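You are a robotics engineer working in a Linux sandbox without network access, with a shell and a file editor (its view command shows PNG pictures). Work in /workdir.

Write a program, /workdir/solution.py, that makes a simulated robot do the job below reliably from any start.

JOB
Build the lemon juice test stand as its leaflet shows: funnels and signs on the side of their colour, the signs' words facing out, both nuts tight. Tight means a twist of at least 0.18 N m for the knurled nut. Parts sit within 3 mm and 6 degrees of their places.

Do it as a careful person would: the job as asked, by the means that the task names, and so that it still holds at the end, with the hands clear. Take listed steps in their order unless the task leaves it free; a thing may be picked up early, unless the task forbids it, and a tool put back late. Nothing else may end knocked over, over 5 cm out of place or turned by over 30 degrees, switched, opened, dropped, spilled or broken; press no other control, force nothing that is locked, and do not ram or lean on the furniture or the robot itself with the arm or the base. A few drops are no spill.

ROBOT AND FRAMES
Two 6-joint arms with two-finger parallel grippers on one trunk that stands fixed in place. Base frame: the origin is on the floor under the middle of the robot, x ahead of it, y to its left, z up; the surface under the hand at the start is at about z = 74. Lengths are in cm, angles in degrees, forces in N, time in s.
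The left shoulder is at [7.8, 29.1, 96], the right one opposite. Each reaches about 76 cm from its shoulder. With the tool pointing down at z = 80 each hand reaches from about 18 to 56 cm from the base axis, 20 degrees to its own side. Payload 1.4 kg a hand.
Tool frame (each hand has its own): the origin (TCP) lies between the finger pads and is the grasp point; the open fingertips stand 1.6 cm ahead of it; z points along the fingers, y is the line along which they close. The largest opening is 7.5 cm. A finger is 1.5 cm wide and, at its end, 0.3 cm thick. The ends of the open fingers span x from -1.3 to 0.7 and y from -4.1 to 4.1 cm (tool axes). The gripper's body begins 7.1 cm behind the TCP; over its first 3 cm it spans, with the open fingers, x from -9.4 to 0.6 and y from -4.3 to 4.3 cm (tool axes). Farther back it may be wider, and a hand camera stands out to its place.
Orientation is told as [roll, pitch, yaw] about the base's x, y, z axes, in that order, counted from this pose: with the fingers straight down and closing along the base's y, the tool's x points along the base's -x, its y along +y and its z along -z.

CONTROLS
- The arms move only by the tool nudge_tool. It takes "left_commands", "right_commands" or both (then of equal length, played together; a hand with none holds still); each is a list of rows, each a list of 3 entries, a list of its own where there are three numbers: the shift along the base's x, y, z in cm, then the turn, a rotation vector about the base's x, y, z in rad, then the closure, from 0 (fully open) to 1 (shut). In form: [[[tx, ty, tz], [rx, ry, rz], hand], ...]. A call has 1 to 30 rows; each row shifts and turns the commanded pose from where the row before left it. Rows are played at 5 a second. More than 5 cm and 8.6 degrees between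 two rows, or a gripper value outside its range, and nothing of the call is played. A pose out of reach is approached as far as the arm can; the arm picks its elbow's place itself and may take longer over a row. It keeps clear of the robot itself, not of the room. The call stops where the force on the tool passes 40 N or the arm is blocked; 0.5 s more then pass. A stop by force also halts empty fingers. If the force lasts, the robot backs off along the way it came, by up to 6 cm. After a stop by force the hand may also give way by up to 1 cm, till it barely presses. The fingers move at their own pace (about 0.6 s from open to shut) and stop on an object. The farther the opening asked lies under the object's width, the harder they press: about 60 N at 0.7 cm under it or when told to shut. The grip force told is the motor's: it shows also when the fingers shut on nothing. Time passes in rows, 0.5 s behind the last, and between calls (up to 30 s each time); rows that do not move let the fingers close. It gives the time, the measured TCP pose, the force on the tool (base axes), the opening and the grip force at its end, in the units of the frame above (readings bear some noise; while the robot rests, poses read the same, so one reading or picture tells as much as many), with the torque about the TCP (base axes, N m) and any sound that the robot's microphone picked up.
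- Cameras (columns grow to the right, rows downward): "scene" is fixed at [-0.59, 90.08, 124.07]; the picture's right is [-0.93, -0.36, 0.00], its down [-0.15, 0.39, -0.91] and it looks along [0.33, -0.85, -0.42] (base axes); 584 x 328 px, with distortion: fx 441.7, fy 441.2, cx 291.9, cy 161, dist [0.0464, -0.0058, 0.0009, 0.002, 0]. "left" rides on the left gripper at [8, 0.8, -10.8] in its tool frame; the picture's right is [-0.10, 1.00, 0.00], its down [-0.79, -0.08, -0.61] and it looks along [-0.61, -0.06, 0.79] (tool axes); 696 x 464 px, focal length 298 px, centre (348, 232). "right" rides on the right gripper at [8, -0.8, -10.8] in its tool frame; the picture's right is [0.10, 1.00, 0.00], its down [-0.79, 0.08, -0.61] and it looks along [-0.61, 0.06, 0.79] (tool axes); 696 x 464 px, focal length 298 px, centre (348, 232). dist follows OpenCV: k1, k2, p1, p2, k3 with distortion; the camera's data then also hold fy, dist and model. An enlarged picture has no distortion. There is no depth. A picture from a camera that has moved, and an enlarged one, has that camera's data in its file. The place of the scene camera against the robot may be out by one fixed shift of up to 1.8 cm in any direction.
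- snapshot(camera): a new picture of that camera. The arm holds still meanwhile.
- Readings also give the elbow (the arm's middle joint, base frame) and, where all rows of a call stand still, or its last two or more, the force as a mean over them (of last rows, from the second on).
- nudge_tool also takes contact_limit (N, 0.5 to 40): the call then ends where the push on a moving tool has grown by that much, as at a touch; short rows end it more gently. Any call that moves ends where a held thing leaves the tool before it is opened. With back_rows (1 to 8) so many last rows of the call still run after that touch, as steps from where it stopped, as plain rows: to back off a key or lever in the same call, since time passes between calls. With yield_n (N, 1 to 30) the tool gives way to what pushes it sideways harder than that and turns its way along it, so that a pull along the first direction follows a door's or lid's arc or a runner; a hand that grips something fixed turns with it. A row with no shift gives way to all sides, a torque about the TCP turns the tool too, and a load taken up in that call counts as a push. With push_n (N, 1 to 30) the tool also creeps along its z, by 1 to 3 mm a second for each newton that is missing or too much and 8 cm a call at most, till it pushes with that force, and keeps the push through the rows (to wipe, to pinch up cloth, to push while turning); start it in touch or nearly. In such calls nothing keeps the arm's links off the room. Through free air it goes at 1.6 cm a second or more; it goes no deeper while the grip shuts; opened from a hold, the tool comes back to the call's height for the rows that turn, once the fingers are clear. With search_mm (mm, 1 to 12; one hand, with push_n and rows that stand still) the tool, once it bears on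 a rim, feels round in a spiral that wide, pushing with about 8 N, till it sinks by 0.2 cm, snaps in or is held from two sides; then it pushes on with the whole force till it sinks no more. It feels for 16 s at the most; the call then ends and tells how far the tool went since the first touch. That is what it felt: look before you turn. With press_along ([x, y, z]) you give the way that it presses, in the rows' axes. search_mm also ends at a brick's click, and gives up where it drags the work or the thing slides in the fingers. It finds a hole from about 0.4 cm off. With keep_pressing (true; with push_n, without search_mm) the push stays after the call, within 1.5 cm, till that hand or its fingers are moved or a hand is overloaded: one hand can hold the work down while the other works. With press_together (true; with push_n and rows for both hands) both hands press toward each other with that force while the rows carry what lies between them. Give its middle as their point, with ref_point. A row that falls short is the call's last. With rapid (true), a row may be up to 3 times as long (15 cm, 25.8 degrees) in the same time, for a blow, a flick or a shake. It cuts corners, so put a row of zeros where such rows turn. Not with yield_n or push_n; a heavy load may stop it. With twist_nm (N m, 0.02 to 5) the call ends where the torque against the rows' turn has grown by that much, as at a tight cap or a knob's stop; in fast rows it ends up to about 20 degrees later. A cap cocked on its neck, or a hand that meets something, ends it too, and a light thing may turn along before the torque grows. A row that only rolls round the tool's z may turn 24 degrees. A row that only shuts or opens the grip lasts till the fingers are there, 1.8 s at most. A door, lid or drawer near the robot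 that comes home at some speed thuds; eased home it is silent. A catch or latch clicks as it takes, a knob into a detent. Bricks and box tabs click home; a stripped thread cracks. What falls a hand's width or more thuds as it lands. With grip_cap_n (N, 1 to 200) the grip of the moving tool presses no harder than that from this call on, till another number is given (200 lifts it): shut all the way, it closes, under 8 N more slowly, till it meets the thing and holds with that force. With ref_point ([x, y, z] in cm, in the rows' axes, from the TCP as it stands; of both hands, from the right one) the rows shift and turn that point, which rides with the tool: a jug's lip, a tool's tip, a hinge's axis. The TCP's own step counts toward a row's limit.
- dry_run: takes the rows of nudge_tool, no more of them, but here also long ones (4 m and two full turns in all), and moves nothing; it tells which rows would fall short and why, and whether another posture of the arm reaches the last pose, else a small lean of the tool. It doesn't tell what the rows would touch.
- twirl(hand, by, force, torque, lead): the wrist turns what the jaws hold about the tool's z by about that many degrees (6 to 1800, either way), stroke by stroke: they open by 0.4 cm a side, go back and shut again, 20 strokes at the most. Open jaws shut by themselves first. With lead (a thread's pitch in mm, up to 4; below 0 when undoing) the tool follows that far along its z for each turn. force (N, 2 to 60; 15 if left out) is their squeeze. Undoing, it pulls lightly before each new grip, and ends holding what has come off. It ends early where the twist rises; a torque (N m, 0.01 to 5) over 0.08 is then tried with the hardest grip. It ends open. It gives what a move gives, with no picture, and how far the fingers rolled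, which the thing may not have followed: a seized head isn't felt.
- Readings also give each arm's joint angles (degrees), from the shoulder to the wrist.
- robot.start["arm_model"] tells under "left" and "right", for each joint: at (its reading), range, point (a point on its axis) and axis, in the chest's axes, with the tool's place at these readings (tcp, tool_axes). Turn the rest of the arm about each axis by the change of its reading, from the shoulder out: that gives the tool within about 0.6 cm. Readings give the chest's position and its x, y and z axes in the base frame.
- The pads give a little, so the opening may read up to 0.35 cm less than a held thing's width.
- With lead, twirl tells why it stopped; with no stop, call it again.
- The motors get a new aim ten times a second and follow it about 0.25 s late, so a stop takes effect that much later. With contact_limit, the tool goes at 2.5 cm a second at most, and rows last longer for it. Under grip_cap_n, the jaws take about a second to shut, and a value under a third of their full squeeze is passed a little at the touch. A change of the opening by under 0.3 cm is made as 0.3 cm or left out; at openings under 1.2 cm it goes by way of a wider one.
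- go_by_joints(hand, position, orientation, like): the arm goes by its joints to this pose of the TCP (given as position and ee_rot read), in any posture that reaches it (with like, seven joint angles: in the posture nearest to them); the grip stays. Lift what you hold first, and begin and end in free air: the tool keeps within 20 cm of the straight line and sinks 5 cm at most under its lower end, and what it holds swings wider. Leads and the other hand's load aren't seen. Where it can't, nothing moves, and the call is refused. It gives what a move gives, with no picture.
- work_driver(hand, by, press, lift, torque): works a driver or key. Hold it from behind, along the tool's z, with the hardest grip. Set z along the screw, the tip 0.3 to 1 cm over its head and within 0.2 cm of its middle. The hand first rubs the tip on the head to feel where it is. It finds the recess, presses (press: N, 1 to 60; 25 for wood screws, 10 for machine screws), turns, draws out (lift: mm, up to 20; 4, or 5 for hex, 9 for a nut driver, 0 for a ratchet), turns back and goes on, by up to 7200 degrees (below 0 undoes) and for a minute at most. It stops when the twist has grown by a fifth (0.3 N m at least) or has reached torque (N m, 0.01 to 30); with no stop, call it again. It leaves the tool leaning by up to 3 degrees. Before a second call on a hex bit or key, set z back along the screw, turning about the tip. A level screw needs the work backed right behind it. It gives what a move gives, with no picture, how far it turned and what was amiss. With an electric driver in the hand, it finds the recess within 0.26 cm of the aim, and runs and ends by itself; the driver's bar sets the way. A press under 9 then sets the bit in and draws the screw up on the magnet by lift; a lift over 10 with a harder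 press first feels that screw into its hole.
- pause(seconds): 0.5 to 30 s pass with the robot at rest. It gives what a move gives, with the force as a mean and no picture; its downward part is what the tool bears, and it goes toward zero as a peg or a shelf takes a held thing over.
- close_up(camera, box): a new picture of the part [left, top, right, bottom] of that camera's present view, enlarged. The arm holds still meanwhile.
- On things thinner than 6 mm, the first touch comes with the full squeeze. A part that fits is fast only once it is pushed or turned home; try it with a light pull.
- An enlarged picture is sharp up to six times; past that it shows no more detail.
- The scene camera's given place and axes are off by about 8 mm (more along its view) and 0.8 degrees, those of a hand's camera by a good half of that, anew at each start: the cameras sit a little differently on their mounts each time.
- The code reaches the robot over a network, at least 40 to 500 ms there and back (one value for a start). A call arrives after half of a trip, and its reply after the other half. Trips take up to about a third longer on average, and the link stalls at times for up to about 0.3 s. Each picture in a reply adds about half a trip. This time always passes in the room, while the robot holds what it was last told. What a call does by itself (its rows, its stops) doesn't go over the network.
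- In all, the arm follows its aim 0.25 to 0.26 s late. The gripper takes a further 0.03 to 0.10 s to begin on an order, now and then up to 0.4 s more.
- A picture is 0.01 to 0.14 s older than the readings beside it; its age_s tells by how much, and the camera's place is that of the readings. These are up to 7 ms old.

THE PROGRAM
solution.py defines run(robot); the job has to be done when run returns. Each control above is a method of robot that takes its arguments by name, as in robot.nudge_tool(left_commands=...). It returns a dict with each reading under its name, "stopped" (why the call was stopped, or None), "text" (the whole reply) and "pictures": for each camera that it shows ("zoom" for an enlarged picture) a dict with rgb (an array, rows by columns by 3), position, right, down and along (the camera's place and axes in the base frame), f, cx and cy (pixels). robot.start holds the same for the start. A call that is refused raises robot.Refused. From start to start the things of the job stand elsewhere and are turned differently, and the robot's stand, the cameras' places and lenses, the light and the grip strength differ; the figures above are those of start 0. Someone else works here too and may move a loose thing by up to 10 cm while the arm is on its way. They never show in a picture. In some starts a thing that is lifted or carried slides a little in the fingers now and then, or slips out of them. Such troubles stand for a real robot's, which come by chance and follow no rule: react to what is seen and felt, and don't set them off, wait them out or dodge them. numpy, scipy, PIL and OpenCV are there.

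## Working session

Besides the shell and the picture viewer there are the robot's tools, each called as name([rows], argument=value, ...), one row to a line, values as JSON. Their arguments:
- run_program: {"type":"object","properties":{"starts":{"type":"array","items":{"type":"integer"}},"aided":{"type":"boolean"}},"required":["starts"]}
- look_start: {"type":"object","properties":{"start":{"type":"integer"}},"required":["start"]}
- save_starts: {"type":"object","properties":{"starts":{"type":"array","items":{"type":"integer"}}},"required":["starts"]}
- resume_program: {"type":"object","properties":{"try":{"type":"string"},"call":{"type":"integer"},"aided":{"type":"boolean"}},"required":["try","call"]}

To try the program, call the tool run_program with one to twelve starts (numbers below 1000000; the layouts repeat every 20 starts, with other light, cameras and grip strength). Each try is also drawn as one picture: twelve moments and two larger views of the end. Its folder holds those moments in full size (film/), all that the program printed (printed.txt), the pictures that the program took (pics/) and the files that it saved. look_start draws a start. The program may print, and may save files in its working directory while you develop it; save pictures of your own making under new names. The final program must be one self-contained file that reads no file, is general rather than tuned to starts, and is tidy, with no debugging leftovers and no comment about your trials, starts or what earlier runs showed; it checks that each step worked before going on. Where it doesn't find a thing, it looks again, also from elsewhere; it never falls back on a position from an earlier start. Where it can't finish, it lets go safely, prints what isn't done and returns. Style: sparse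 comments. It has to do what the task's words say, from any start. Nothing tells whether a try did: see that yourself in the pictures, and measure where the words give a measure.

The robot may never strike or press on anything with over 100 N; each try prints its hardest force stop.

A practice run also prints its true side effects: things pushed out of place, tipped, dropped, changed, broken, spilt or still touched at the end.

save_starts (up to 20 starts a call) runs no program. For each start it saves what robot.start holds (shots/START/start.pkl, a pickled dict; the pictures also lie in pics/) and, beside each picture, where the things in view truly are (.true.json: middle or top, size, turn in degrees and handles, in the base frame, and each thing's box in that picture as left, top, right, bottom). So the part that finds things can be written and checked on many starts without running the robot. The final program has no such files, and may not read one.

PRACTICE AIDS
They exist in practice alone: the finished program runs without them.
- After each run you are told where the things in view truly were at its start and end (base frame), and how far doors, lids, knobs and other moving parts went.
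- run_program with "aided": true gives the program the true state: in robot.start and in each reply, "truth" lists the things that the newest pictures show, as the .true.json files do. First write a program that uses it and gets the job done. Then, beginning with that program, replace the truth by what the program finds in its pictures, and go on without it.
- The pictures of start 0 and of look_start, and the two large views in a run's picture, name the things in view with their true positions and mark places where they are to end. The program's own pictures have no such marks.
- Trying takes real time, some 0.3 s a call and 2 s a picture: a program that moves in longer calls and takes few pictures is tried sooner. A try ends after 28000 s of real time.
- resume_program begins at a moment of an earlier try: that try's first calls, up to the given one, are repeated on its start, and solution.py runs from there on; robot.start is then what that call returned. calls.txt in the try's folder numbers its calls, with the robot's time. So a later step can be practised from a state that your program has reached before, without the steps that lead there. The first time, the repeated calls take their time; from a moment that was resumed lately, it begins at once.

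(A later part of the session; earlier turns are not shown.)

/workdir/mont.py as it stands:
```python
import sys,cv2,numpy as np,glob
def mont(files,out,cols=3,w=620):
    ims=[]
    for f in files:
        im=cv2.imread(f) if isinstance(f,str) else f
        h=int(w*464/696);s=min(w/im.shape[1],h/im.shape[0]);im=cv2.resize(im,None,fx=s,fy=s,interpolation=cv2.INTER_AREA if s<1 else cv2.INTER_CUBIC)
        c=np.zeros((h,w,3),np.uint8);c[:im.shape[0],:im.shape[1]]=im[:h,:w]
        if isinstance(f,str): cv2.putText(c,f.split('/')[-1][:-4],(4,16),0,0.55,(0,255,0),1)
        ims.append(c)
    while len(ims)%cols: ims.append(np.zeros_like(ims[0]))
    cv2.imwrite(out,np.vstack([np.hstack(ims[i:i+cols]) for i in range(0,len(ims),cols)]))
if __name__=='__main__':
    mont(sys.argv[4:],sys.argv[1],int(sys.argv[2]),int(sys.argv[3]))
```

```bash
cd /workdir && cat src/h_plan.py src/i_survey.py src/j_hands.py src/k_job.py
```

```text
# ---------------------------------------------------------------- choosing grasps

TILTS = (-30, -15, 0, 7, 14, 21, 28, 35, 42, 49, 56)
BACK_OFF = 4.0


class Grasp:
    """A tool pose in a part's frame, the opening to come with, and the width between the pads."""

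    def __init__(self, pose, opening, width, cost=0.0):
        self.pose, self.opening, self.width, self.cost = pose, opening, width, cost


def pinch(x, y, tips, depth, heading, tilt):
    """The tool pose with the fingertips down at the height tips, and their last stretch centred on x, y."""
    face = grid(np.arange(-3, 0.61, 0.05), [0], np.arange(-1, 1.61, 0.05))
    face = apply(pointing(0, tilt), face[face[:, 0] >= finger_back(face[:, 2])])
    low = face[:, 2].min()
    ahead = face[face[:, 2] < low + depth, 0].mean() if tilt else 0.0
    return standing(x, y, tips, heading) @ shift(-ahead, 0, -low) @ pointing(0, tilt)


def make_grasps():
    def family(places, tips, depth, opening, width, cost=0.0, tilts=TILTS):
        level = {tilt: pinch(0, 0, tips, depth, 0, tilt) for tilt in tilts}
        return [Grasp(standing(x, y, 0, heading) @ level[tilt], opening, width, cost)
                for x, y, heading in places for tilt in tilts]

    def centred(step, first=0):
        return [(0, 0, heading) for heading in range(first, 360, step)]

    rim = [(4.08 * np.sin(np.radians(a)), -4.08 * np.cos(np.radians(a)), a + side)
           for a in range(45, 316, 15) for side in (0, 180)]
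    return dict(
        sign=family(centred(180, 90), 2.3, 1.8, 7.5, 5.6) + family(centred(180), 2.7, 1.8, 2.2, 0.4, 1.0),
        glass=family(centred(15), 4.8, 1.8, 6.4, 4.3),
        post=family(centred(90), 7.5, 1.8, 3.8, 1.8),
        bridge=family(centred(180), 0.25, 0.9, 7.2, 5.6),
        nut=family(centred(15), 0.3, 1.2, 4.4, 2.55),
        funnel=family(rim, 4.25, 1.1, 2.2, 0.45),
        sieve=family(centred(90), 1.6, 1.4, 3.2, 1.36),
        cone=family(centred(15), 0.8, 1.2, 6.4, 4.45))


GRASPS = make_grasps()


def effort(arm, tools, lift):
    """How awkward it is to take or leave a thing with these tool poses; inf where it can't be done."""
    q = arm.joints(tools)
    room = leeway(q)
    able = room > 1
    for there in (shift(z=lift) @ tools[able], tools[able] @ shift(z=-BACK_OFF)):
        room[able] = np.minimum(room[able], leeway(arm.joints(there)))
    tilt = 180 - lean_of(tools)
    cost = 4 / np.maximum(room, 1) + (tilt / 50) ** 2 + (q[..., 4] / 60) ** 2 + (q[..., 5] / 150) ** 2 + (q[..., 0] / 90) ** 4
    return np.where(room > 1.5, cost, np.inf)


def plan(room, part, goals, stops=(), lift=3.0, fussy=None, shunned=()):
    """The easiest series of (arm, grasp, pose) that takes a part to one of the goals, by way of stops if need be.

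    fussy adds a cost to the tool poses at the goals."""
    grasps = GRASPS[part.kind]
    held, own = np.array([g.pose for g in grasps]), np.array([g.cost for g in grasps])
    poses = np.array([part.pose, *goals, *stops])
    ends, cost = slice(1, 1 + len(goals)), np.full((len(poses), 2, len(grasps)), np.inf)

    def rate(nodes):
        for a, arm in enumerate(room.arms):
            cost[nodes, a] = effort(arm, poses[nodes, None] @ held, lift) + own / 2

    def cheapest(legs):
        reached, trail = np.r_[0.0, np.full(len(poses) - 1, np.inf)], []
        flat = cost.reshape(len(poses), -1)
        for _ in range(legs):
            lifted = reached[:, None] + flat
            source = lifted.argmin(0)
            arrived = lifted.min(0) + flat
            trail.append((source, arrived.argmin(1)))
            reached = arrived.min(1)
            goal = reached[ends].argmin() + 1
            total, node, path = reached[goal], goal, []
            reached[:ends.stop] = np.inf
        for source, choice in trail[::-1]:
            path.insert(0, (source[choice[node]], *divmod(choice[node], len(grasps)), node))
            node = path[0][0]
        return total + 3.0 * legs, path

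    checked = set()

    def clear(node, a):
        """Strikes the grasps that would touch something there; tells if that was known already."""
        if (node, a) in checked:
            return True
        checked.add((node, a))
        arm = room.arms[a]
        for opening in {g.opening for g in grasps}:
            which = np.flatnonzero(np.isfinite(cost[node, a]) & [g.opening == opening for g in grasps])
            for before, after in ((np.eye(4), np.eye(4)), (np.eye(4), shift(z=-BACK_OFF)), (shift(z=lift), np.eye(4))):
                if len(which):
                    gap = room.clearance(arm, arm.joints(before @ poses[node] @ held[which] @ after), opening, without=[part])
                    cost[node, a, which[gap < 0.85]] = np.inf
                    which = which[gap >= 0.85]
        return False

    def search(most):
        while True:
            total, path = min((cheapest(legs) for legs in range(1, most + 1)), key=lambda found: found[0])
            if not np.isfinite(total) or all([clear(n, a) for start, a, _, end in path for n in (start, end)]):
                return total, path

    rate(slice(0, ends.stop))
    if fussy:
        cost[ends] += fussy(poses[ends, None] @ held)[:, None]
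    for arm, grasp in shunned:
        cost[0, room.arms.index(arm), grasps.index(grasp)] += 2
    total, path = search(1)
    if total > 8 and len(stops):
        rate(slice(ends.stop, None))
        total, path = search(3)
    if not np.isfinite(total):
        raise Trouble("no grasp gets it there")
    return [(room.arms[a], grasps[g], poses[end]) for _, a, g, end in path]


def turned(pose, period, step=15):
    return [pose @ turn(Z, angle) for angle in np.arange(0, 360, period or step)]


def free_poses(room, part, margin=2.2, keep_out=(), count=14):
    """Free places on the table for a part, well spread, in many headings."""
    front, _, right, left = room.table
    places = grid(np.arange(max(front, 22), 60, 1.5), np.arange(right, left, 1.5), [TABLE])
    yaws = np.arange(0, 360, 15) + yaw_of(part.pose)
    long = part.kind == "bridge"
    outline = grid(np.arange(-14, 15, 2), (-2.8, 0, 2.8), [0]) if long else ring(part.shape.radius, 0, 12)
    outline = np.vstack([outline, np.zeros(3)])
    poses = standing(*places.T[:, :, None], yaws[:12] if long else yaws[:1]).reshape(-1, 4, 4)
    points = apply(poses, outline)
    gap = np.minimum(points[..., 0] - front + 1.0, np.minimum(points[..., 1] - right, left - points[..., 1]) - 3).min(1)
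    for solid, T in room.solids([part]) + room.fixtures + list(keep_out):
        points[..., 2] = np.clip(apply(T, solid.corners)[:, 2].mean(), TABLE, TABLE + 5)
        gap = np.minimum(gap, solid.distance(apply(inv(T), points)).min(1))
    poses, gap = poses[gap > margin], gap[gap > margin]
    worth = np.minimum(gap, 5) - 0.15 * np.abs(poses[:, 0, 3] - 35) - 0.06 * np.abs(poses[:, 1, 3])
    found = []
    while len(found) < count * (4 if long else 1) and np.isfinite(worth).any():
        found.append(poses[worth.argmax()])
        d = step_to(found[-1], poses)
        worth[(norm(d[:, :2]) < 6) & (np.abs(d[:, 5]) < 20)] = -np.inf
    return [T for pose in found for T in turned(pose, 180 * long)]
# ---------------------------------------------------------------- the first look round

LOOSE = (("funnel", "red", 1), ("funnel", "blue", 1), ("cone", None, 2), ("sieve", None, 2), ("nut", None, 2), ("glass", None, 2))


def look_from(room, x, y, z, tilt):
    """Both hands go to a place high over the table, mirrored, and take a picture."""
    send({arm: arm.with_lead(arm.timed([arm.joints(shift(x, y * arm.side, z) @ pointing(0, tilt))], 3)) for arm in room.arms})
    return [room.look(arm) for arm in room.arms]


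def calibrate_on_slab(room):
    views, sightings = [], []

    def add(view):
        views.append(view)
        fit = slab_in(view)
        if fit:
            sightings.append((view, view.inverse @ fit.pose))

    for count, place in enumerate(((25, 27, 107, 0), (33, 25, 109, 25), (30, 18, 108, 12), (36, 20, 104, 20))):
        if count < 2 or len(sightings) < 2:
            for view in look_from(room, *place):
                add(view)
    if not sightings:
        raise Trouble("the slab is nowhere to be seen")
    slab = calibrate(room.arms, sightings, {})
    room.fixtures.append((block((slab[0, 3] + 4, 120), (-70, 70), (60, 108)), np.eye(4)))
    for arm in room.arms:
        room.park(room.other(arm))
        for q in telling_postures(room, arm, slab, 7):
            room.travel(arm, q)
            add(room.look(arm))
    room.park(room.arms[1])
    own = {arm: [view for view in views if view.arm is arm] for arm in room.arms}
    slab = calibrate(room.arms, sightings, {arm: fingers_in(own[arm]) for arm in room.arms})
    say('calibrated', len(sightings), slab[:2, 3], yaw_of(slab), [a.errors for a in room.arms]) #dev
    for view in views:
        tool = view.arm.tool_at(view.posture)
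        view.set_pose(tool @ view.arm.camera_mount())
        view.hands = hand_solids(tool, FULL_OPENING)
    for arm in room.arms:
        arm.wood = wood_of(own[arm])
    return slab, views


def take_stock(room, slab, views):
    """Lists the parts that the views show; tells if those are all."""
    room.table, fixtures = find_table(views, slab)
    front, back, right, left = room.table
    area, top = (front + 0.5, min(back, front + 58), right + 1, left - 1), (front + 1, back - 1, right + 1, left - 1)
    room.parts, leaflet = [Part("slab", slab)], fixtures[2:]
    bridge = find_bridge(views, area, room.solids())
    if bridge is not None:
        room.parts.append(Part("bridge", bridge))
    for kind, colour, count in LOOSE:
        if kind == "sieve":
            rack = find_rack(views, area, room.solids() + leaflet)
            if rack is not None:
                room.parts += [Part("rack", rack)] + [Part(k, rack @ T, c) for k, c, T in rack_seats()]
        poses = find_loose(views, Part(kind, None, colour), area, top, room.solids() + leaflet, count)
        room.parts += [Part(kind, pose, colour) for pose in poses]
    return fixtures, len(room.parts) == 17


def survey(room):
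    slab, views = calibrate_on_slab(room)
    rounds = (((-24, 18, 100, 0), (-24, 40, 100, 0), (-14, 38, 102, 14)), ((-30, 30, 102, -10), (-12, 20, 104, 25), (-10, 42, 104, 35)))
    for places in rounds:
        for ahead, y, z, tilt in places:
            views += look_from(room, np.clip(slab[0, 3] + ahead, 25, 42), y, z, tilt)
        fixtures, complete = take_stock(room, slab, views)
        if complete:
            break
    room.fixtures = fixtures
    say('stock', np.array(room.table), [(p.name, p.pose[:2, 3], round(float(yaw_of(p.pose)))) for p in room.parts]) #dev
# ---------------------------------------------------------------- taking and placing

GRIP_FORCE = dict(sign=25, glass=14, post=30, bridge=30, nut=25, funnel=30, sieve=25, cone=20)
# How far a part is inside what takes it.
DEPTH = dict(sign=1.0, glass=0.7, post=1.8, bridge=2.2, nut=0.0, funnel=2.0, sieve=1.0, cone=2.5)
GOOD_MATCH = 0.3


def corners_of(part, pose=None):
    return apply(part.pose if pose is None else pose, np.vstack([s.corners for s in part.shape.solids]))


def in_the_way(room, part):
    held = [s for arm in room.arms if arm.load and arm.load[0] is not part for s in arm.load[0].solids(arm.tool @ arm.load[1])]
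    return room.solids([part]) + held


def fit_standing(room, part, views, sideways=0.3, turning=1.5):
    spread = [sideways, sideways, 0.12, 0.4, 0.4, turning if part.shape.period else 0]
    fit = Fit(part.shape, upright(part.pose), spread, views, in_the_way(room, part))
    say('    see', part.name, round(fit.match, 2), fit.count, step_to(part.pose, fit.pose), getattr(fit, 'doubt', None)) #dev
    return fit


def fit_held(room, arm, views, looseness=1.0):
    part, held = arm.load
    tool = arm.tool
    sigmas = np.array([0.12, 0.04, 0.12, 0.8, 2.0, 0.8]) * looseness
    fit = Fit(part.shape, tool @ held, spread_in(tool, tool @ held, sigmas), views, in_the_way(room, part))
    say('    held', part.name, round(fit.match, 2), fit.count, step_to(held, inv(tool) @ fit.pose), getattr(fit, 'doubt', None)) #dev
    if fit.match > GOOD_MATCH:
        arm.load = part, inv(tool) @ fit.pose
    return fit


def find_again(room, arm, part):
    """Looks round the place where a part was last seen, from farther off each time."""
    x, y = part.pose[:2, 3]
    front, back, right, left = room.table
    top = front + 1, back - 1, right + 1, left - 1
    area = max(x - 15, front), min(x + 15, back), max(y - 15, right), min(y + 15, left)
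    views, fixtures = [room.look(arm)], room.fixtures
    room.fixtures = fixtures + [(drum((13, 0), (13, part.shape.height)), standing(x, y))]
    try:
        q = room.viewpoints(arm, np.array([x, y, TABLE]), (28, 42))
        for bearing in (0, -40, 40):
            sight = np.array([x, y]) - (arm.tool_at(q) @ arm.mount)[:, :2, 3]
            turned_off = np.degrees(np.arctan2(sight[:, 1], sight[:, 0])) - bearing
            room.travel(arm, q[(np.abs(turned_off) + 2 * np.abs(norm(sight) - 15)).argmin()])
            views.append(room.look(arm))
    finally:
        room.fixtures = fixtures
    solids = room.solids([part]) + fixtures[2:]
    poses = [find_bridge(views, area, solids)] if part.kind == "bridge" else find_loose(views, part, area, top, solids)
    if not poses or poses[0] is None:
        raise Trouble(f"the {part.name} is not to be found")
    part.pose = poses[0]
    say('    found again', part.pose[:2, 3]) #dev


def pick(room, arm, part, grasp):
    """Takes the part and lifts it. False if a closer look calls for another plan."""
    room.park(room.other(arm))
    arm.opening = grasp.opening
    room.travel(arm, arm.joints(part.pose @ grasp.pose @ shift(z=-BACK_OFF)))
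    view = room.look(arm, np.vstack([corners_of(part, shift(d, d) @ part.pose) for d in (-0.7, 0.7)]))
    fit = fit_standing(room, part, [view], 0.4, 25 if part.kind == "sieve" else 3)
    if fit.match < GOOD_MATCH:
        find_again(room, arm, part)
        return False
    change = step_to(part.pose, fit.pose)
    part.pose = upright(fit.pose)
    if abs(change[5]) > 6 or norm(change[:3]) > 1.2:
        return False
    tool = part.pose @ grasp.pose
    arm.follow(np.vstack([arm.straight(A, B) for A, B in ((arm.tool, tool @ shift(z=-3)), (tool @ shift(z=-3), tool))]), 1.0)
    say('    came', step_to(arm.tool, tool)) #dev
    arm.trim(tool, np.eye(4), 0.08, 4)
    if abs(arm.tool[2, 3] - tool[2, 3]) > 0.12:
        arm.sink(arm.tool[2, 3] - tool[2, 3], np.eye(4))
        say('    sank', step_to(arm.tool, tool)) #dev
    held = inv(arm.tool) @ part.pose
    arm.grip(0, GRIP_FORCE[part.kind])
    say('    width', arm.width) #dev
    arm.load = part, shift(y=-(held @ grasp.pose)[1, 3]) @ held
    fit_held(room, arm, [room.look(arm, corners_of(part))])
    arm.line(shift(z=lift_for(part)) @ arm.tool)
    fit_held(room, arm, [room.look(arm, corners_of(part, arm.tool @ arm.load[1]))], 0.6)
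    return True


def lift_for(part):
    return dict(sign=3.0, post=3.6).get(part.kind, max(2.5, DEPTH[part.kind] + 1.4))


def let_go(room, arm, opening):
    part, held = arm.load
    arm.relax()
    part.pose = upright(arm.tool @ held)
    arm.load = None
    arm.grip(opening)
    arm.line(arm.tool @ shift(z=-BACK_OFF))


def aim(room, arm, seat, yaw):
    """Looks at the held part and its seat together; gives the pose that the part is to have."""
    part, held = arm.load
    wide = room.look(arm)
    near = room.look(arm, np.vstack([corners_of(part, arm.tool @ held), corners_of(part, seat.pose())]))
    fit_held(room, arm, [near], 0.7)
    for support in seat.supports:
        fit = fit_standing(room, support, [wide, near] if support.kind in ("slab", "bridge") else [near], 0.2, 0.7)
        if fit.match > GOOD_MATCH:
            support.pose = fit.pose
    return seat.pose() @ turn(Z, yaw)


def insert(room, arm, seat, goal):
    part = arm.load[0]
    depth, yaw = DEPTH[part.kind], yaw_of(inv(seat.pose()) @ goal)

    def tool_for(height):
        return shift(z=height) @ goal @ inv(arm.load[1])

    def height():
        return (arm.tool @ arm.load[1])[2, 3] - goal[2, 3]

    room.travel(arm, arm.joints(tool_for(depth + 1.4)))
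    goal = aim(room, arm, seat, yaw)
    arm.line(tool_for(depth + 0.35), 0.8)
    for attempt in range(5):
        say('    came', step_to(goal, arm.tool @ arm.load[1])) #dev
        arm.trim(shift(z=depth) @ goal, arm.load[1], 0.07, 3)
        goal = aim(room, arm, seat, yaw)
        arm.trim(shift(z=depth - 0.05) @ goal, arm.load[1])
        probe = min(depth, 0.6)
        arm.sink(height() - depth + probe, arm.load[1])
        say('    probe', step_to(goal, arm.tool @ arm.load[1])) #dev
        if height() > depth - 0.55 * probe:
            arm.wiggle(3, arm.load[1])
            say('    wiggle', step_to(goal, arm.tool @ arm.load[1])) #dev
        if height() < depth - 0.55 * probe:
            break
        arm.line(tool_for(depth + 0.5), 0.5, free=False)
    else:
        raise Trouble(f"the {part.name} does not go in")
    arm.line(shift(z=-height() - 0.2) @ arm.tool, 0.6, free=False)
    say('    down', step_to(goal, arm.tool @ arm.load[1])) #dev
    arm.wiggle(3, arm.load[1])
    say('    home', step_to(goal, arm.tool @ arm.load[1])) #dev
    aim(room, arm, seat, yaw) #dev


def set_down(room, arm, pose):
    held = arm.load[1]
    room.travel(arm, arm.joints(shift(z=2.5) @ pose @ inv(held)))
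    fit_held(room, arm, [room.look(arm, corners_of(arm.load[0], arm.tool @ held))], 0.7)
    arm.line(shift(z=-0.25) @ pose @ inv(arm.load[1]), 0.7, free=False)
# ---------------------------------------------------------------- the job

class Seat:
    """A place in the stand: on top of its supports, at an offset in the first one's frame."""

    def __init__(self, room, kind, side):
        self.room, self.kind, self.side = room, kind, side
        self.colour = ("red" if side > 0 else "blue") if kind in ("sign", "funnel") else kind
        self.part = None

    def below(self, kind, side=None):
        return next(s.part for s in self.room.seats if s.kind == kind and side in (None, s.side))

    @property
    def supports(self):
        if self.kind == "bridge":
            return [self.below("post", 1), self.below("post", -1)]
        if self.kind in ("nut", "funnel"):
            return [self.below("bridge")]
        if self.kind in ("sieve", "cone"):
            return [self.below("funnel" if self.kind == "sieve" else "sieve", self.side)]
        return [self.room.parts[0]]

    def pose(self):
        slab, T, s = self.room.parts[0].pose, self.supports[0].pose, self.side
        if self.kind == "bridge":
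            a, b = (apply(post.pose, [0, 0, POST_TOP]) for post in self.supports)
            return standing(*(a + b) / 2 - [0, 0, POST_TOP - POST_WOOD], np.degrees(np.arctan2(*(a - b)[1::-1])))
        if self.kind in ("nut", "funnel"):
            T = T @ turn(Z, 180 * (abs(yaw_of(inv(slab) @ T)) > 90))
        offset = dict(sign=(s * SLOT_X, SLOT_Y, SLAB_TOP - DEPTH["sign"]), glass=(s * RING_X, ROW_Y, SLAB_TOP - DEPTH["glass"]),
                      post=(s * SOCKET_X, ROW_Y, SLAB_TOP - DEPTH["post"]), nut=(s * SOCKET_X, 0, BRIDGE_TOP),
                      funnel=(s * RING_X, 0, BRIDGE_TOP - DEPTH["funnel"]), sieve=(0, 0, 4.4), cone=(0, 0, 0.7))[self.kind]
        return T @ shift(*offset) if T is slab else standing(*apply(T, offset), yaw_of(slab if self.kind == "sieve" else T))


def fill(room, seat):
    free = [p for p in room.parts if (p.kind, p.colour) == (seat.kind, seat.colour) and not p.done]
    part = min(free, key=lambda p: norm(p.pose[:2, 3] - seat.pose()[:2, 3]))
    for _ in range(6):
        stops = [] if part.kind in ("sign", "post", "bridge") else free_poses(room, part)
        fussy = (lambda tools: (180 - lean_of(tools)) / 2) if part.kind == "nut" else None
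        legs = plan(room, part, turned(seat.pose(), part.shape.period), stops, lift_for(part), fussy)
        arm, grasp, goal = legs[0]
        say(room.robot.t, len(room.robot.log), part.name, seat.side, [(a.name, round(180 - lean_of(g.pose)), T[:2, 3]) for a, g, T in legs]) #dev
        if not pick(room, arm, part, grasp):
            continue
        checkpoint(room, 'held') #dev
        if len(legs) > 1:
            set_down(room, arm, goal)
            let_go(room, arm, grasp.opening)
            continue
        insert(room, arm, seat, goal)
        let_go(room, arm, grasp.opening)
        fit = fit_standing(room, part, [room.look(arm, corners_of(part))])
        part.pose, part.done, seat.part = fit.pose, True, part
        say('    result', step_to(seat.pose(), part.pose)) #dev
        return


def build(room):
    for seat in room.seats:
        if seat.part is None:
            fill(room, seat)
            checkpoint(room, f'{seat.kind}{seat.side}') #dev


def run(robot):
    room = Room(robot)
    survey(room)
    room.seats = [Seat(room, kind, side) for kind in ("sign", "glass", "post", "bridge", "nut", "funnel", "sieve", "cone")
                  for side in ((0,) if kind == "bridge" else (1, -1))]
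    checkpoint(room, 'survey') #dev
    build(room)
```

```bash
cd /workdir && cat dev/rec.py dev/lab.py show.py; cat lay.py
```

```text
import pickle, time, base64, zlib, traceback, io
np.set_printoptions(precision=2, suppress=True, linewidth=220)
def say(*a):
    print(*[str(x).replace('array(','').replace('np.float64','') for x in a],file=open('say.txt','a'))
class Rec:
    def __init__(s,robot,base=0):
        s._r=robot;s.start=robot.start;s.Refused=robot.Refused;s.log=[None]*base+[('start',{},s.strip(robot.start))];s.t=0;s.views=[]
    def strip(s,r):
        r=dict(r)
        if 'pictures' in r: r['pictures']={k:{a:b for a,b in p.items() if a!='rgb'} for k,p in r['pictures'].items()}
        return r
    def __getattr__(s,name):
        if name.startswith('__'): raise AttributeError(name)
        def f(**kw):
            try: r=getattr(s._r,name)(**kw)
            except s.Refused as e:
                s.log.append((name,kw,{'refused':str(e)}));say('   REFUSED',len(s.log)-1,e);raise
            s.log.append((name,kw,s.strip(r)));s.t=r.get('time_s',s.t);s.last=r
            if r.get('stopped'): say('   STOP',len(s.log)-1,r['stopped'])
            for l in r.get('text','').split('\n'):
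                if 'sound' in l or 'heard' in l: say('   SOUND',len(s.log)-1,l)
            return r
        return f
    def save(s): pickle.dump(s.log,open('log.pkl','wb'))
class _P(pickle.Pickler):
    def persistent_id(s,o):
        if isinstance(o,type) and globals().get(o.__name__) is o and o.__module__==Room.__module__: return ('c',o.__name__)
        if type(o).__name__=='Rec': return ('r',)
        if isinstance(o,Shape):
            for k,v in SHAPES.items():
                if v is o: return ('s',k)
def dumps(o):
    b=io.BytesIO();_P(b).dump(o);return b.getvalue()
def loads(data,robot):
    class U(pickle.Unpickler):
        def persistent_load(s,p): return robot if p[0]=='r' else globals()[p[1]] if p[0]=='c' else SHAPES[p[1]]
    return U(io.BytesIO(data)).load()
class Halt(BaseException): pass
STOP_AT=None;STATE=None
def checkpoint(room,name):
    n=len(room.robot.log)-1
    open(f'ck_{n:04d}_{name}.pkl','wb').write(dumps(room));say('CK',n,name,room.robot.t,round(time.time()-T0))
    if name==STOP_AT: raise Halt()
T0=time.time()
_Fit=Fit
class Fit(_Fit):
    def __init__(s,shape,guess,spread,views,others=(),*a,**k):
        super().__init__(shape,guess,spread,views,others,*a,**k)
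        kind=[n for n,v in SHAPES.items() if v is shape]
        if kind and REC and all(hasattr(v,'call') for v in views):
            with open('fits.pkl','ab') as f: f.write(dumps(dict(kind=kind[0],guess=guess,spread=s.spread,pose=s.pose,match=s.match,others=[(o.corners,T) for o,T in others],views=[dict(call=v.call,f=v.f,centre=v.centre,pose=v.pose,hands=[(o.corners,T) for o,T in v.hands]) for v in views])))
_look=Room.look
def _looked(room,arm,points=None):
    v=_look(room,arm,points);v.call=len(room.robot.log)-1;cv2.imwrite(f'p{v.call}.png',v.rgb[:,:,::-1]);return v
Room.look=_looked
REC=None
_run=run
def run(robot):
    global REC
    REC=r=Rec(robot,STATE[0] if STATE else 0)
    try:
        if STATE: resumed(loads(zlib.decompress(base64.b64decode(STATE[1])),r))
        else: _run(r)
    except Halt: pass
    except Exception:
        say(traceback.format_exc());print(traceback.format_exc()[-600:])
    finally: r.save()
def resumed(room): build(room)
import sys,glob,os,pickle,time
sys.path.insert(0,'/workdir')
for _f in sorted(glob.glob('/workdir/src/*.py')): exec(compile(open(_f).read(),_f,'exec'))
from mont import mont
from lay import things
np.set_printoptions(precision=2,suppress=True,linewidth=200)
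class Fake: pass
def rundir(n,s=None): return glob.glob(f'/workdir/runs/{int(n):03d}_start{"*" if s is None else s}')[0]
def survey_data(d,cal=True):
    r=Fake();r.start=pickle.load(open(d+'/log.pkl','rb'))[0][2];room=Room(r);A={a.name:a for a in room.arms};V=[]
    for p in pickle.load(open(d+'/views.pkl','rb')):
        a=A[p['arm']];a.q=a.command=p['posture'];V.append(View(p,a,[]))
    def repose():
        for v in V: T=v.arm.tool_at(v.posture);v.set_pose(T@v.arm.camera_mount());v.hands=hand_solids(T,7.5)
    repose()
    if os.path.exists(d+'/cal.pkl'): S,F=pickle.load(open(d+'/cal.pkl','rb'))
    else:
        S=[(i,v.inverse@f.pose) for i,v in enumerate(V[:18]) for f in [slab_in(v)] if f];F={a.name:fingers_in([v for v in V if v.arm is a]) for a in room.arms}
        pickle.dump((S,F),open(d+'/cal.pkl','wb'))
    S=[(V[i],T) for i,T in S];F={A[k]:f for k,f in F.items()}
    slab=calibrate(room.arms,S,F);repose()
    return room,V,S,F,slab
def overlay(view,shape,T,E=None,size=420,pad=15,col=(0,255,0)):
    if E is None:
        eye=apply(inv(T),view.eye);E=shape.outline(eye)
        for s in shape.solids: E=E[~s.hides(eye,E[:,:3],-.04)]
    u=view.project(apply(T,E[:,:3]));lo=u.min(0)-pad;hi=u.max(0)+pad;k=min(size*1.5/(hi-lo)[0],size/(hi-lo)[1]);c=(lo+hi)/2
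    o=np.array([size*.75,size/2])-c*k
    im=cv2.warpAffine((255*(view.rgb[:,:,::-1]/255.)**.75).astype(np.uint8),np.array([[k,0,o[0]],[0,k,o[1]]]),(int(size*1.5),size),flags=cv2.INTER_CUBIC)
    for p in u*k+o: cv2.circle(im,(int(p[0]*16),int(p[1]*16)),14,col,-1,cv2.LINE_AA,4)
    return im
KIND={'marble slab':'slab','funnel bridge':'bridge','square post':'post','test glass':'glass','knurled nut':'nut','pip sieve':'sieve','reamer cone':'cone','post holder':'rack'}
def true_parts(i,slab=None,T=None):
    out=[]
    for t in (T or things(i%20)):
        n=t['name'];k=KIND.get(n) or n.split()[1];P=standing(t['centre'][0],t['centre'][1],t['foot_top_z'][0],t['yaw'])
        if k=='funnel': P=P@shift(y=.95)
        out.append(Part(k,P,None if n in KIND else n.split()[0]))
    if slab is not None:
        D=slab@inv([p for p in out if p.kind=='slab'][0].pose)
        for p in out: p.pose=D@p.pose
    return out
import io
def fits(d):
    class U(pickle.Unpickler):
        def persistent_load(s,p): return None if p[0]=='r' else globals()[p[1]] if p[0]=='c' else SHAPES[p[1]]
    f=open(d+'/fits.pkl','rb');out=[]
    while True:
        try: out.append(U(f).load())
        except EOFError: return out
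def ck(d,call):
    class U(pickle.Unpickler):
        def persistent_load(s,p): return None if p[0]=='r' else globals()[p[1]] if p[0]=='c' else SHAPES[p[1]]
    return U(open(glob.glob(f'{d}/ck_{call:04d}_*')[0],'rb')).load()
def view_of(d,v):
    V=View.__new__(View);f=f'{d}/p{v["call"]}.png'
    V.rgb=cv2.imread(f)[:,:,::-1].copy();V.f=v['f'];V.centre=v['centre'];V.set_pose(v['pose']);V.hands=[(Solid(c),T) for c,T in v['hands']];V.call=v['call'];return V
def refit(d,F,**k): return Fit(SHAPES[F['kind']],F['guess'],k.pop('spread',F['spread']),[view_of(d,v) for v in F['views']],[(Solid(c),T) for c,T in F['others']],**k)
def show(d,calls,out='v/a.png',cols=3,w=620):
    """pictures with the visible edge samples of all fits made on them"""
    FS=fits(d);ims=[]
    for c in calls:
        im=None
        for F in FS:
            for v in F['views']:
                if v['call']!=c: continue
                V=view_of(d,v)
                if im is None: im=cv2.resize((255*(V.rgb[:,:,::-1]/255.)**.75).astype(np.uint8),None,fx=1.5,fy=1.5,interpolation=cv2.INTER_CUBIC)
                f=Fit.__new__(Fit);f.shape=SHAPES[F['kind']];f.views=[V];f.blockers=[[(Solid(c_),T) for c_,T in F['others']]+V.hands]
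                E=f.samples(F['pose'])[0]
                for p in (V.project(apply(F['pose'],E[:,:3]))+.5)*1.5-.5: cv2.circle(im,(int(p[0]*16),int(p[1]*16)),30,(0,255,0) if F['match']>.3 else (255,0,255),-1,cv2.LINE_AA,4)
        if im is None: im=cv2.imread(f'{d}/p{c}.png')
        cv2.putText(im,str(c),(5,30),0,1,(0,255,255),2);ims.append(im)
    mont(ims,out,cols,w)
def dims(make,p0,recs,sig=.1,iters=5,widths=(.2,.15,.1,.07,.05),loose=1.):
    """recs: (dir, fit record). Joint Gauss-Newton on the shape's parameters and all poses."""
    names=list(p0);p=np.array([p0[n] for n in names],float);p_0=p.copy();mk=lambda p:make(**dict(zip(names,p)))
    D=[]
    for d,F in recs:
        f=Fit.__new__(Fit);f.views=[view_of(d,v) for v in F['views']][-1:];f.guess=F['pose'];f.spread=F['spread']*loose;f.images=[v.smooth() for v in f.views]
        f.blockers=[[(Solid(c),T) for c,T in F['others']]+v.hands for v in f.views];f.z=np.zeros(6);D.append(f)
    for width in widths:
      for rep in range(2):
        S=mk(p);Sp=[mk(p+1e-3*e) for e in np.eye(len(p))];H=np.eye(len(p))/sig**2;g=-(p-p_0)/sig**2;keep=[];ms=[]
        for f in D:
            v=f.views[0];poses=f.pose_at(f.z+np.vstack([np.zeros(6),1e-3*np.eye(6)]));T=poses[0];eye=apply(inv(T),v.eye);E=S.outline(eye);m=np.ones(len(E),bool)
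            for so in S.solids: m&=~so.hides(eye,E[:,:3],-.04)
            P=apply(T,E[:,:3]);m&=v.inside(v.project(P),5)&v.sees(P,f.blockers[0],-.1)
            u,n=f.across(v,poses,E[m]);sc=v.scale(T[:3,3]);reach=max(width*sc,2);off,w=f.nearest_edges(f.images[0],u[0],n[0],reach);noise=np.hypot(.5,.015*sc)
            A=((u[1:]-u[0])*n[0]).sum(-1).T/1e-3/noise;b=off/noise
            B=np.array([((v.project(apply(T,o[m,:3]))-u[0])*n[0]).sum(-1)/1e-3/noise if len(o)==len(m) else 0*b for o in (s.outline(eye) for s in Sp)]).T
            w2=.3*w/(1+(b/(reach/noise/2.5))**2);Haa=A.T@(A*w2[:,None])+np.eye(6);Hab=A.T@(B*w2[:,None]);ga=A.T@(w2*b)-f.z;K=np.linalg.inv(Haa)
            H+=B.T@(B*w2[:,None])-Hab.T@K@Hab;g+=B.T@(w2*b)-Hab.T@K@ga;keep.append((K,Hab,ga));ms.append(np.mean(w*np.exp(-.5*(b/1.5)**2)))
        dp=np.linalg.solve(H,g);p=p+dp
        for f,(K,Hab,ga) in zip(D,keep): f.z=f.z+K@(ga-Hab@dp)
    print({n:(round(float(x),3),round(float(s),3)) for n,x,s in zip(names,p,np.sqrt(np.diag(np.linalg.inv(H))))},np.array(ms))
    return mk(p),D
def recs(kind,runs,least=.3):
    return [(rundir(*(r if isinstance(r,tuple) else (r,))),F) for r in runs for F in fits(rundir(*(r if isinstance(r,tuple) else (r,)))) if F['kind']==kind and F['match']>least and F['views'][-1]['f']>350]
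def show_dims(S,D,idx,cols=3):
    mont([overlay(D[i].views[0],S,D[i].pose_at(D[i].z)) for i in idx],'v/a.png',cols,620)
def motion_log(d,room=None):
    """per nudge call and arm: (call, arm, commands, q before, q after)"""
    L=pickle.load(open(d+'/log.pkl','rb'));k=next(i for i,l in enumerate(L) if l)
    if room is None: r=Fake();r.start=L[k][2];room=Room(r)
    out=[]
    for i,(name,kw,r) in list(enumerate(L))[k+1:] if not k else [(i,L[i]) for i in range(k+1,len(L))]:
        if name!='nudge_tool' or 'refused' in r: continue
        for a in room.arms:
            rows=kw.get(a.name+'_commands')
            if rows:
                T=forward(a.side,a.command);C=[a.command]
                for t,w,_ in rows: T=moved(T,np.r_[t,np.degrees(w)]);C.append(inverse(a.side,T))
                q0=a.q.copy();a.read(r);a.command=a.q.copy() if r['stopped'] else C[-1];out.append((i,a,np.array(C),q0,a.q.copy()))
    return out
exec(open('/workdir/dev/lab.py').read())
a=sys.argv[1].split(':');d=rundir(*a);calls=[int(c) for c in sys.argv[2:]]
show(d,calls,cols=min(len(calls),2 if len(calls)<=4 else 3),w=900 if len(calls)<=4 else 620)
import json,pickle,numpy as np,cv2
def things(i):
    out={}
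    for c in ('scene','left','right'):
        for t in json.load(open(f'shots/{i}/pics/000_{c}.true.json'))['things']:
            out[(t['name'],tuple(t['centre']))]=t
    return sorted(out.values(),key=lambda t:t['name'])
if __name__=='__main__':
  ims=[]
  for i in range(20):
    d=pickle.load(open(f'shots/{i}/start.pkl','rb'))
    T=things(i)
    print(i,len(T),d['left_position'],d['left_ee_rot'],d['right_position'],d['right_ee_rot'],T[0]['foot_top_z'][0])
    S=3.5
    im=np.full((280,420,3),255,np.uint8)
    P=lambda x,y:(int(210-y*S),int(280-x*S))
    for t in T:
        c=t['centre'];s=t['size'];a=np.radians(t['yaw'])
        R=np.array([[np.cos(a),-np.sin(a)],[np.sin(a),np.cos(a)]])
        pts=np.array([P(*(np.array(c[:2])+R@np.array([u*s[0]/2,v*s[1]/2]))) for u,v in((1,1),(1,-1),(-1,-1),(-1,1))])
        n=t['name']
        col=(0,0,255) if 'red' in n else (255,0,0) if 'blue' in n else (0,200,200) if 'cone' in n else (0,140,200) if 'nut' in n else (0,160,0) if 'glass' in n else (0,0,0)
        cv2.polylines(im,[pts],True,col,1)
        cv2.line(im,P(*c[:2]),P(*(np.array(c[:2])+R@np.array([s[0]/2,0]))),col,1)
    for y in(30,-30): cv2.circle(im,P(6,y),4,(0,0,0),-1); cv2.circle(im,P(6,y),int(50*S),(200,200,200),1)
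    cv2.putText(im,str(i),(5,20),0,0.7,(0,0,0),2)
    ims.append(im)
  cv2.imwrite('v/lay.png',np.vstack([np.hstack(ims[r*4:r*4+4]) for r in range(5)]))
```

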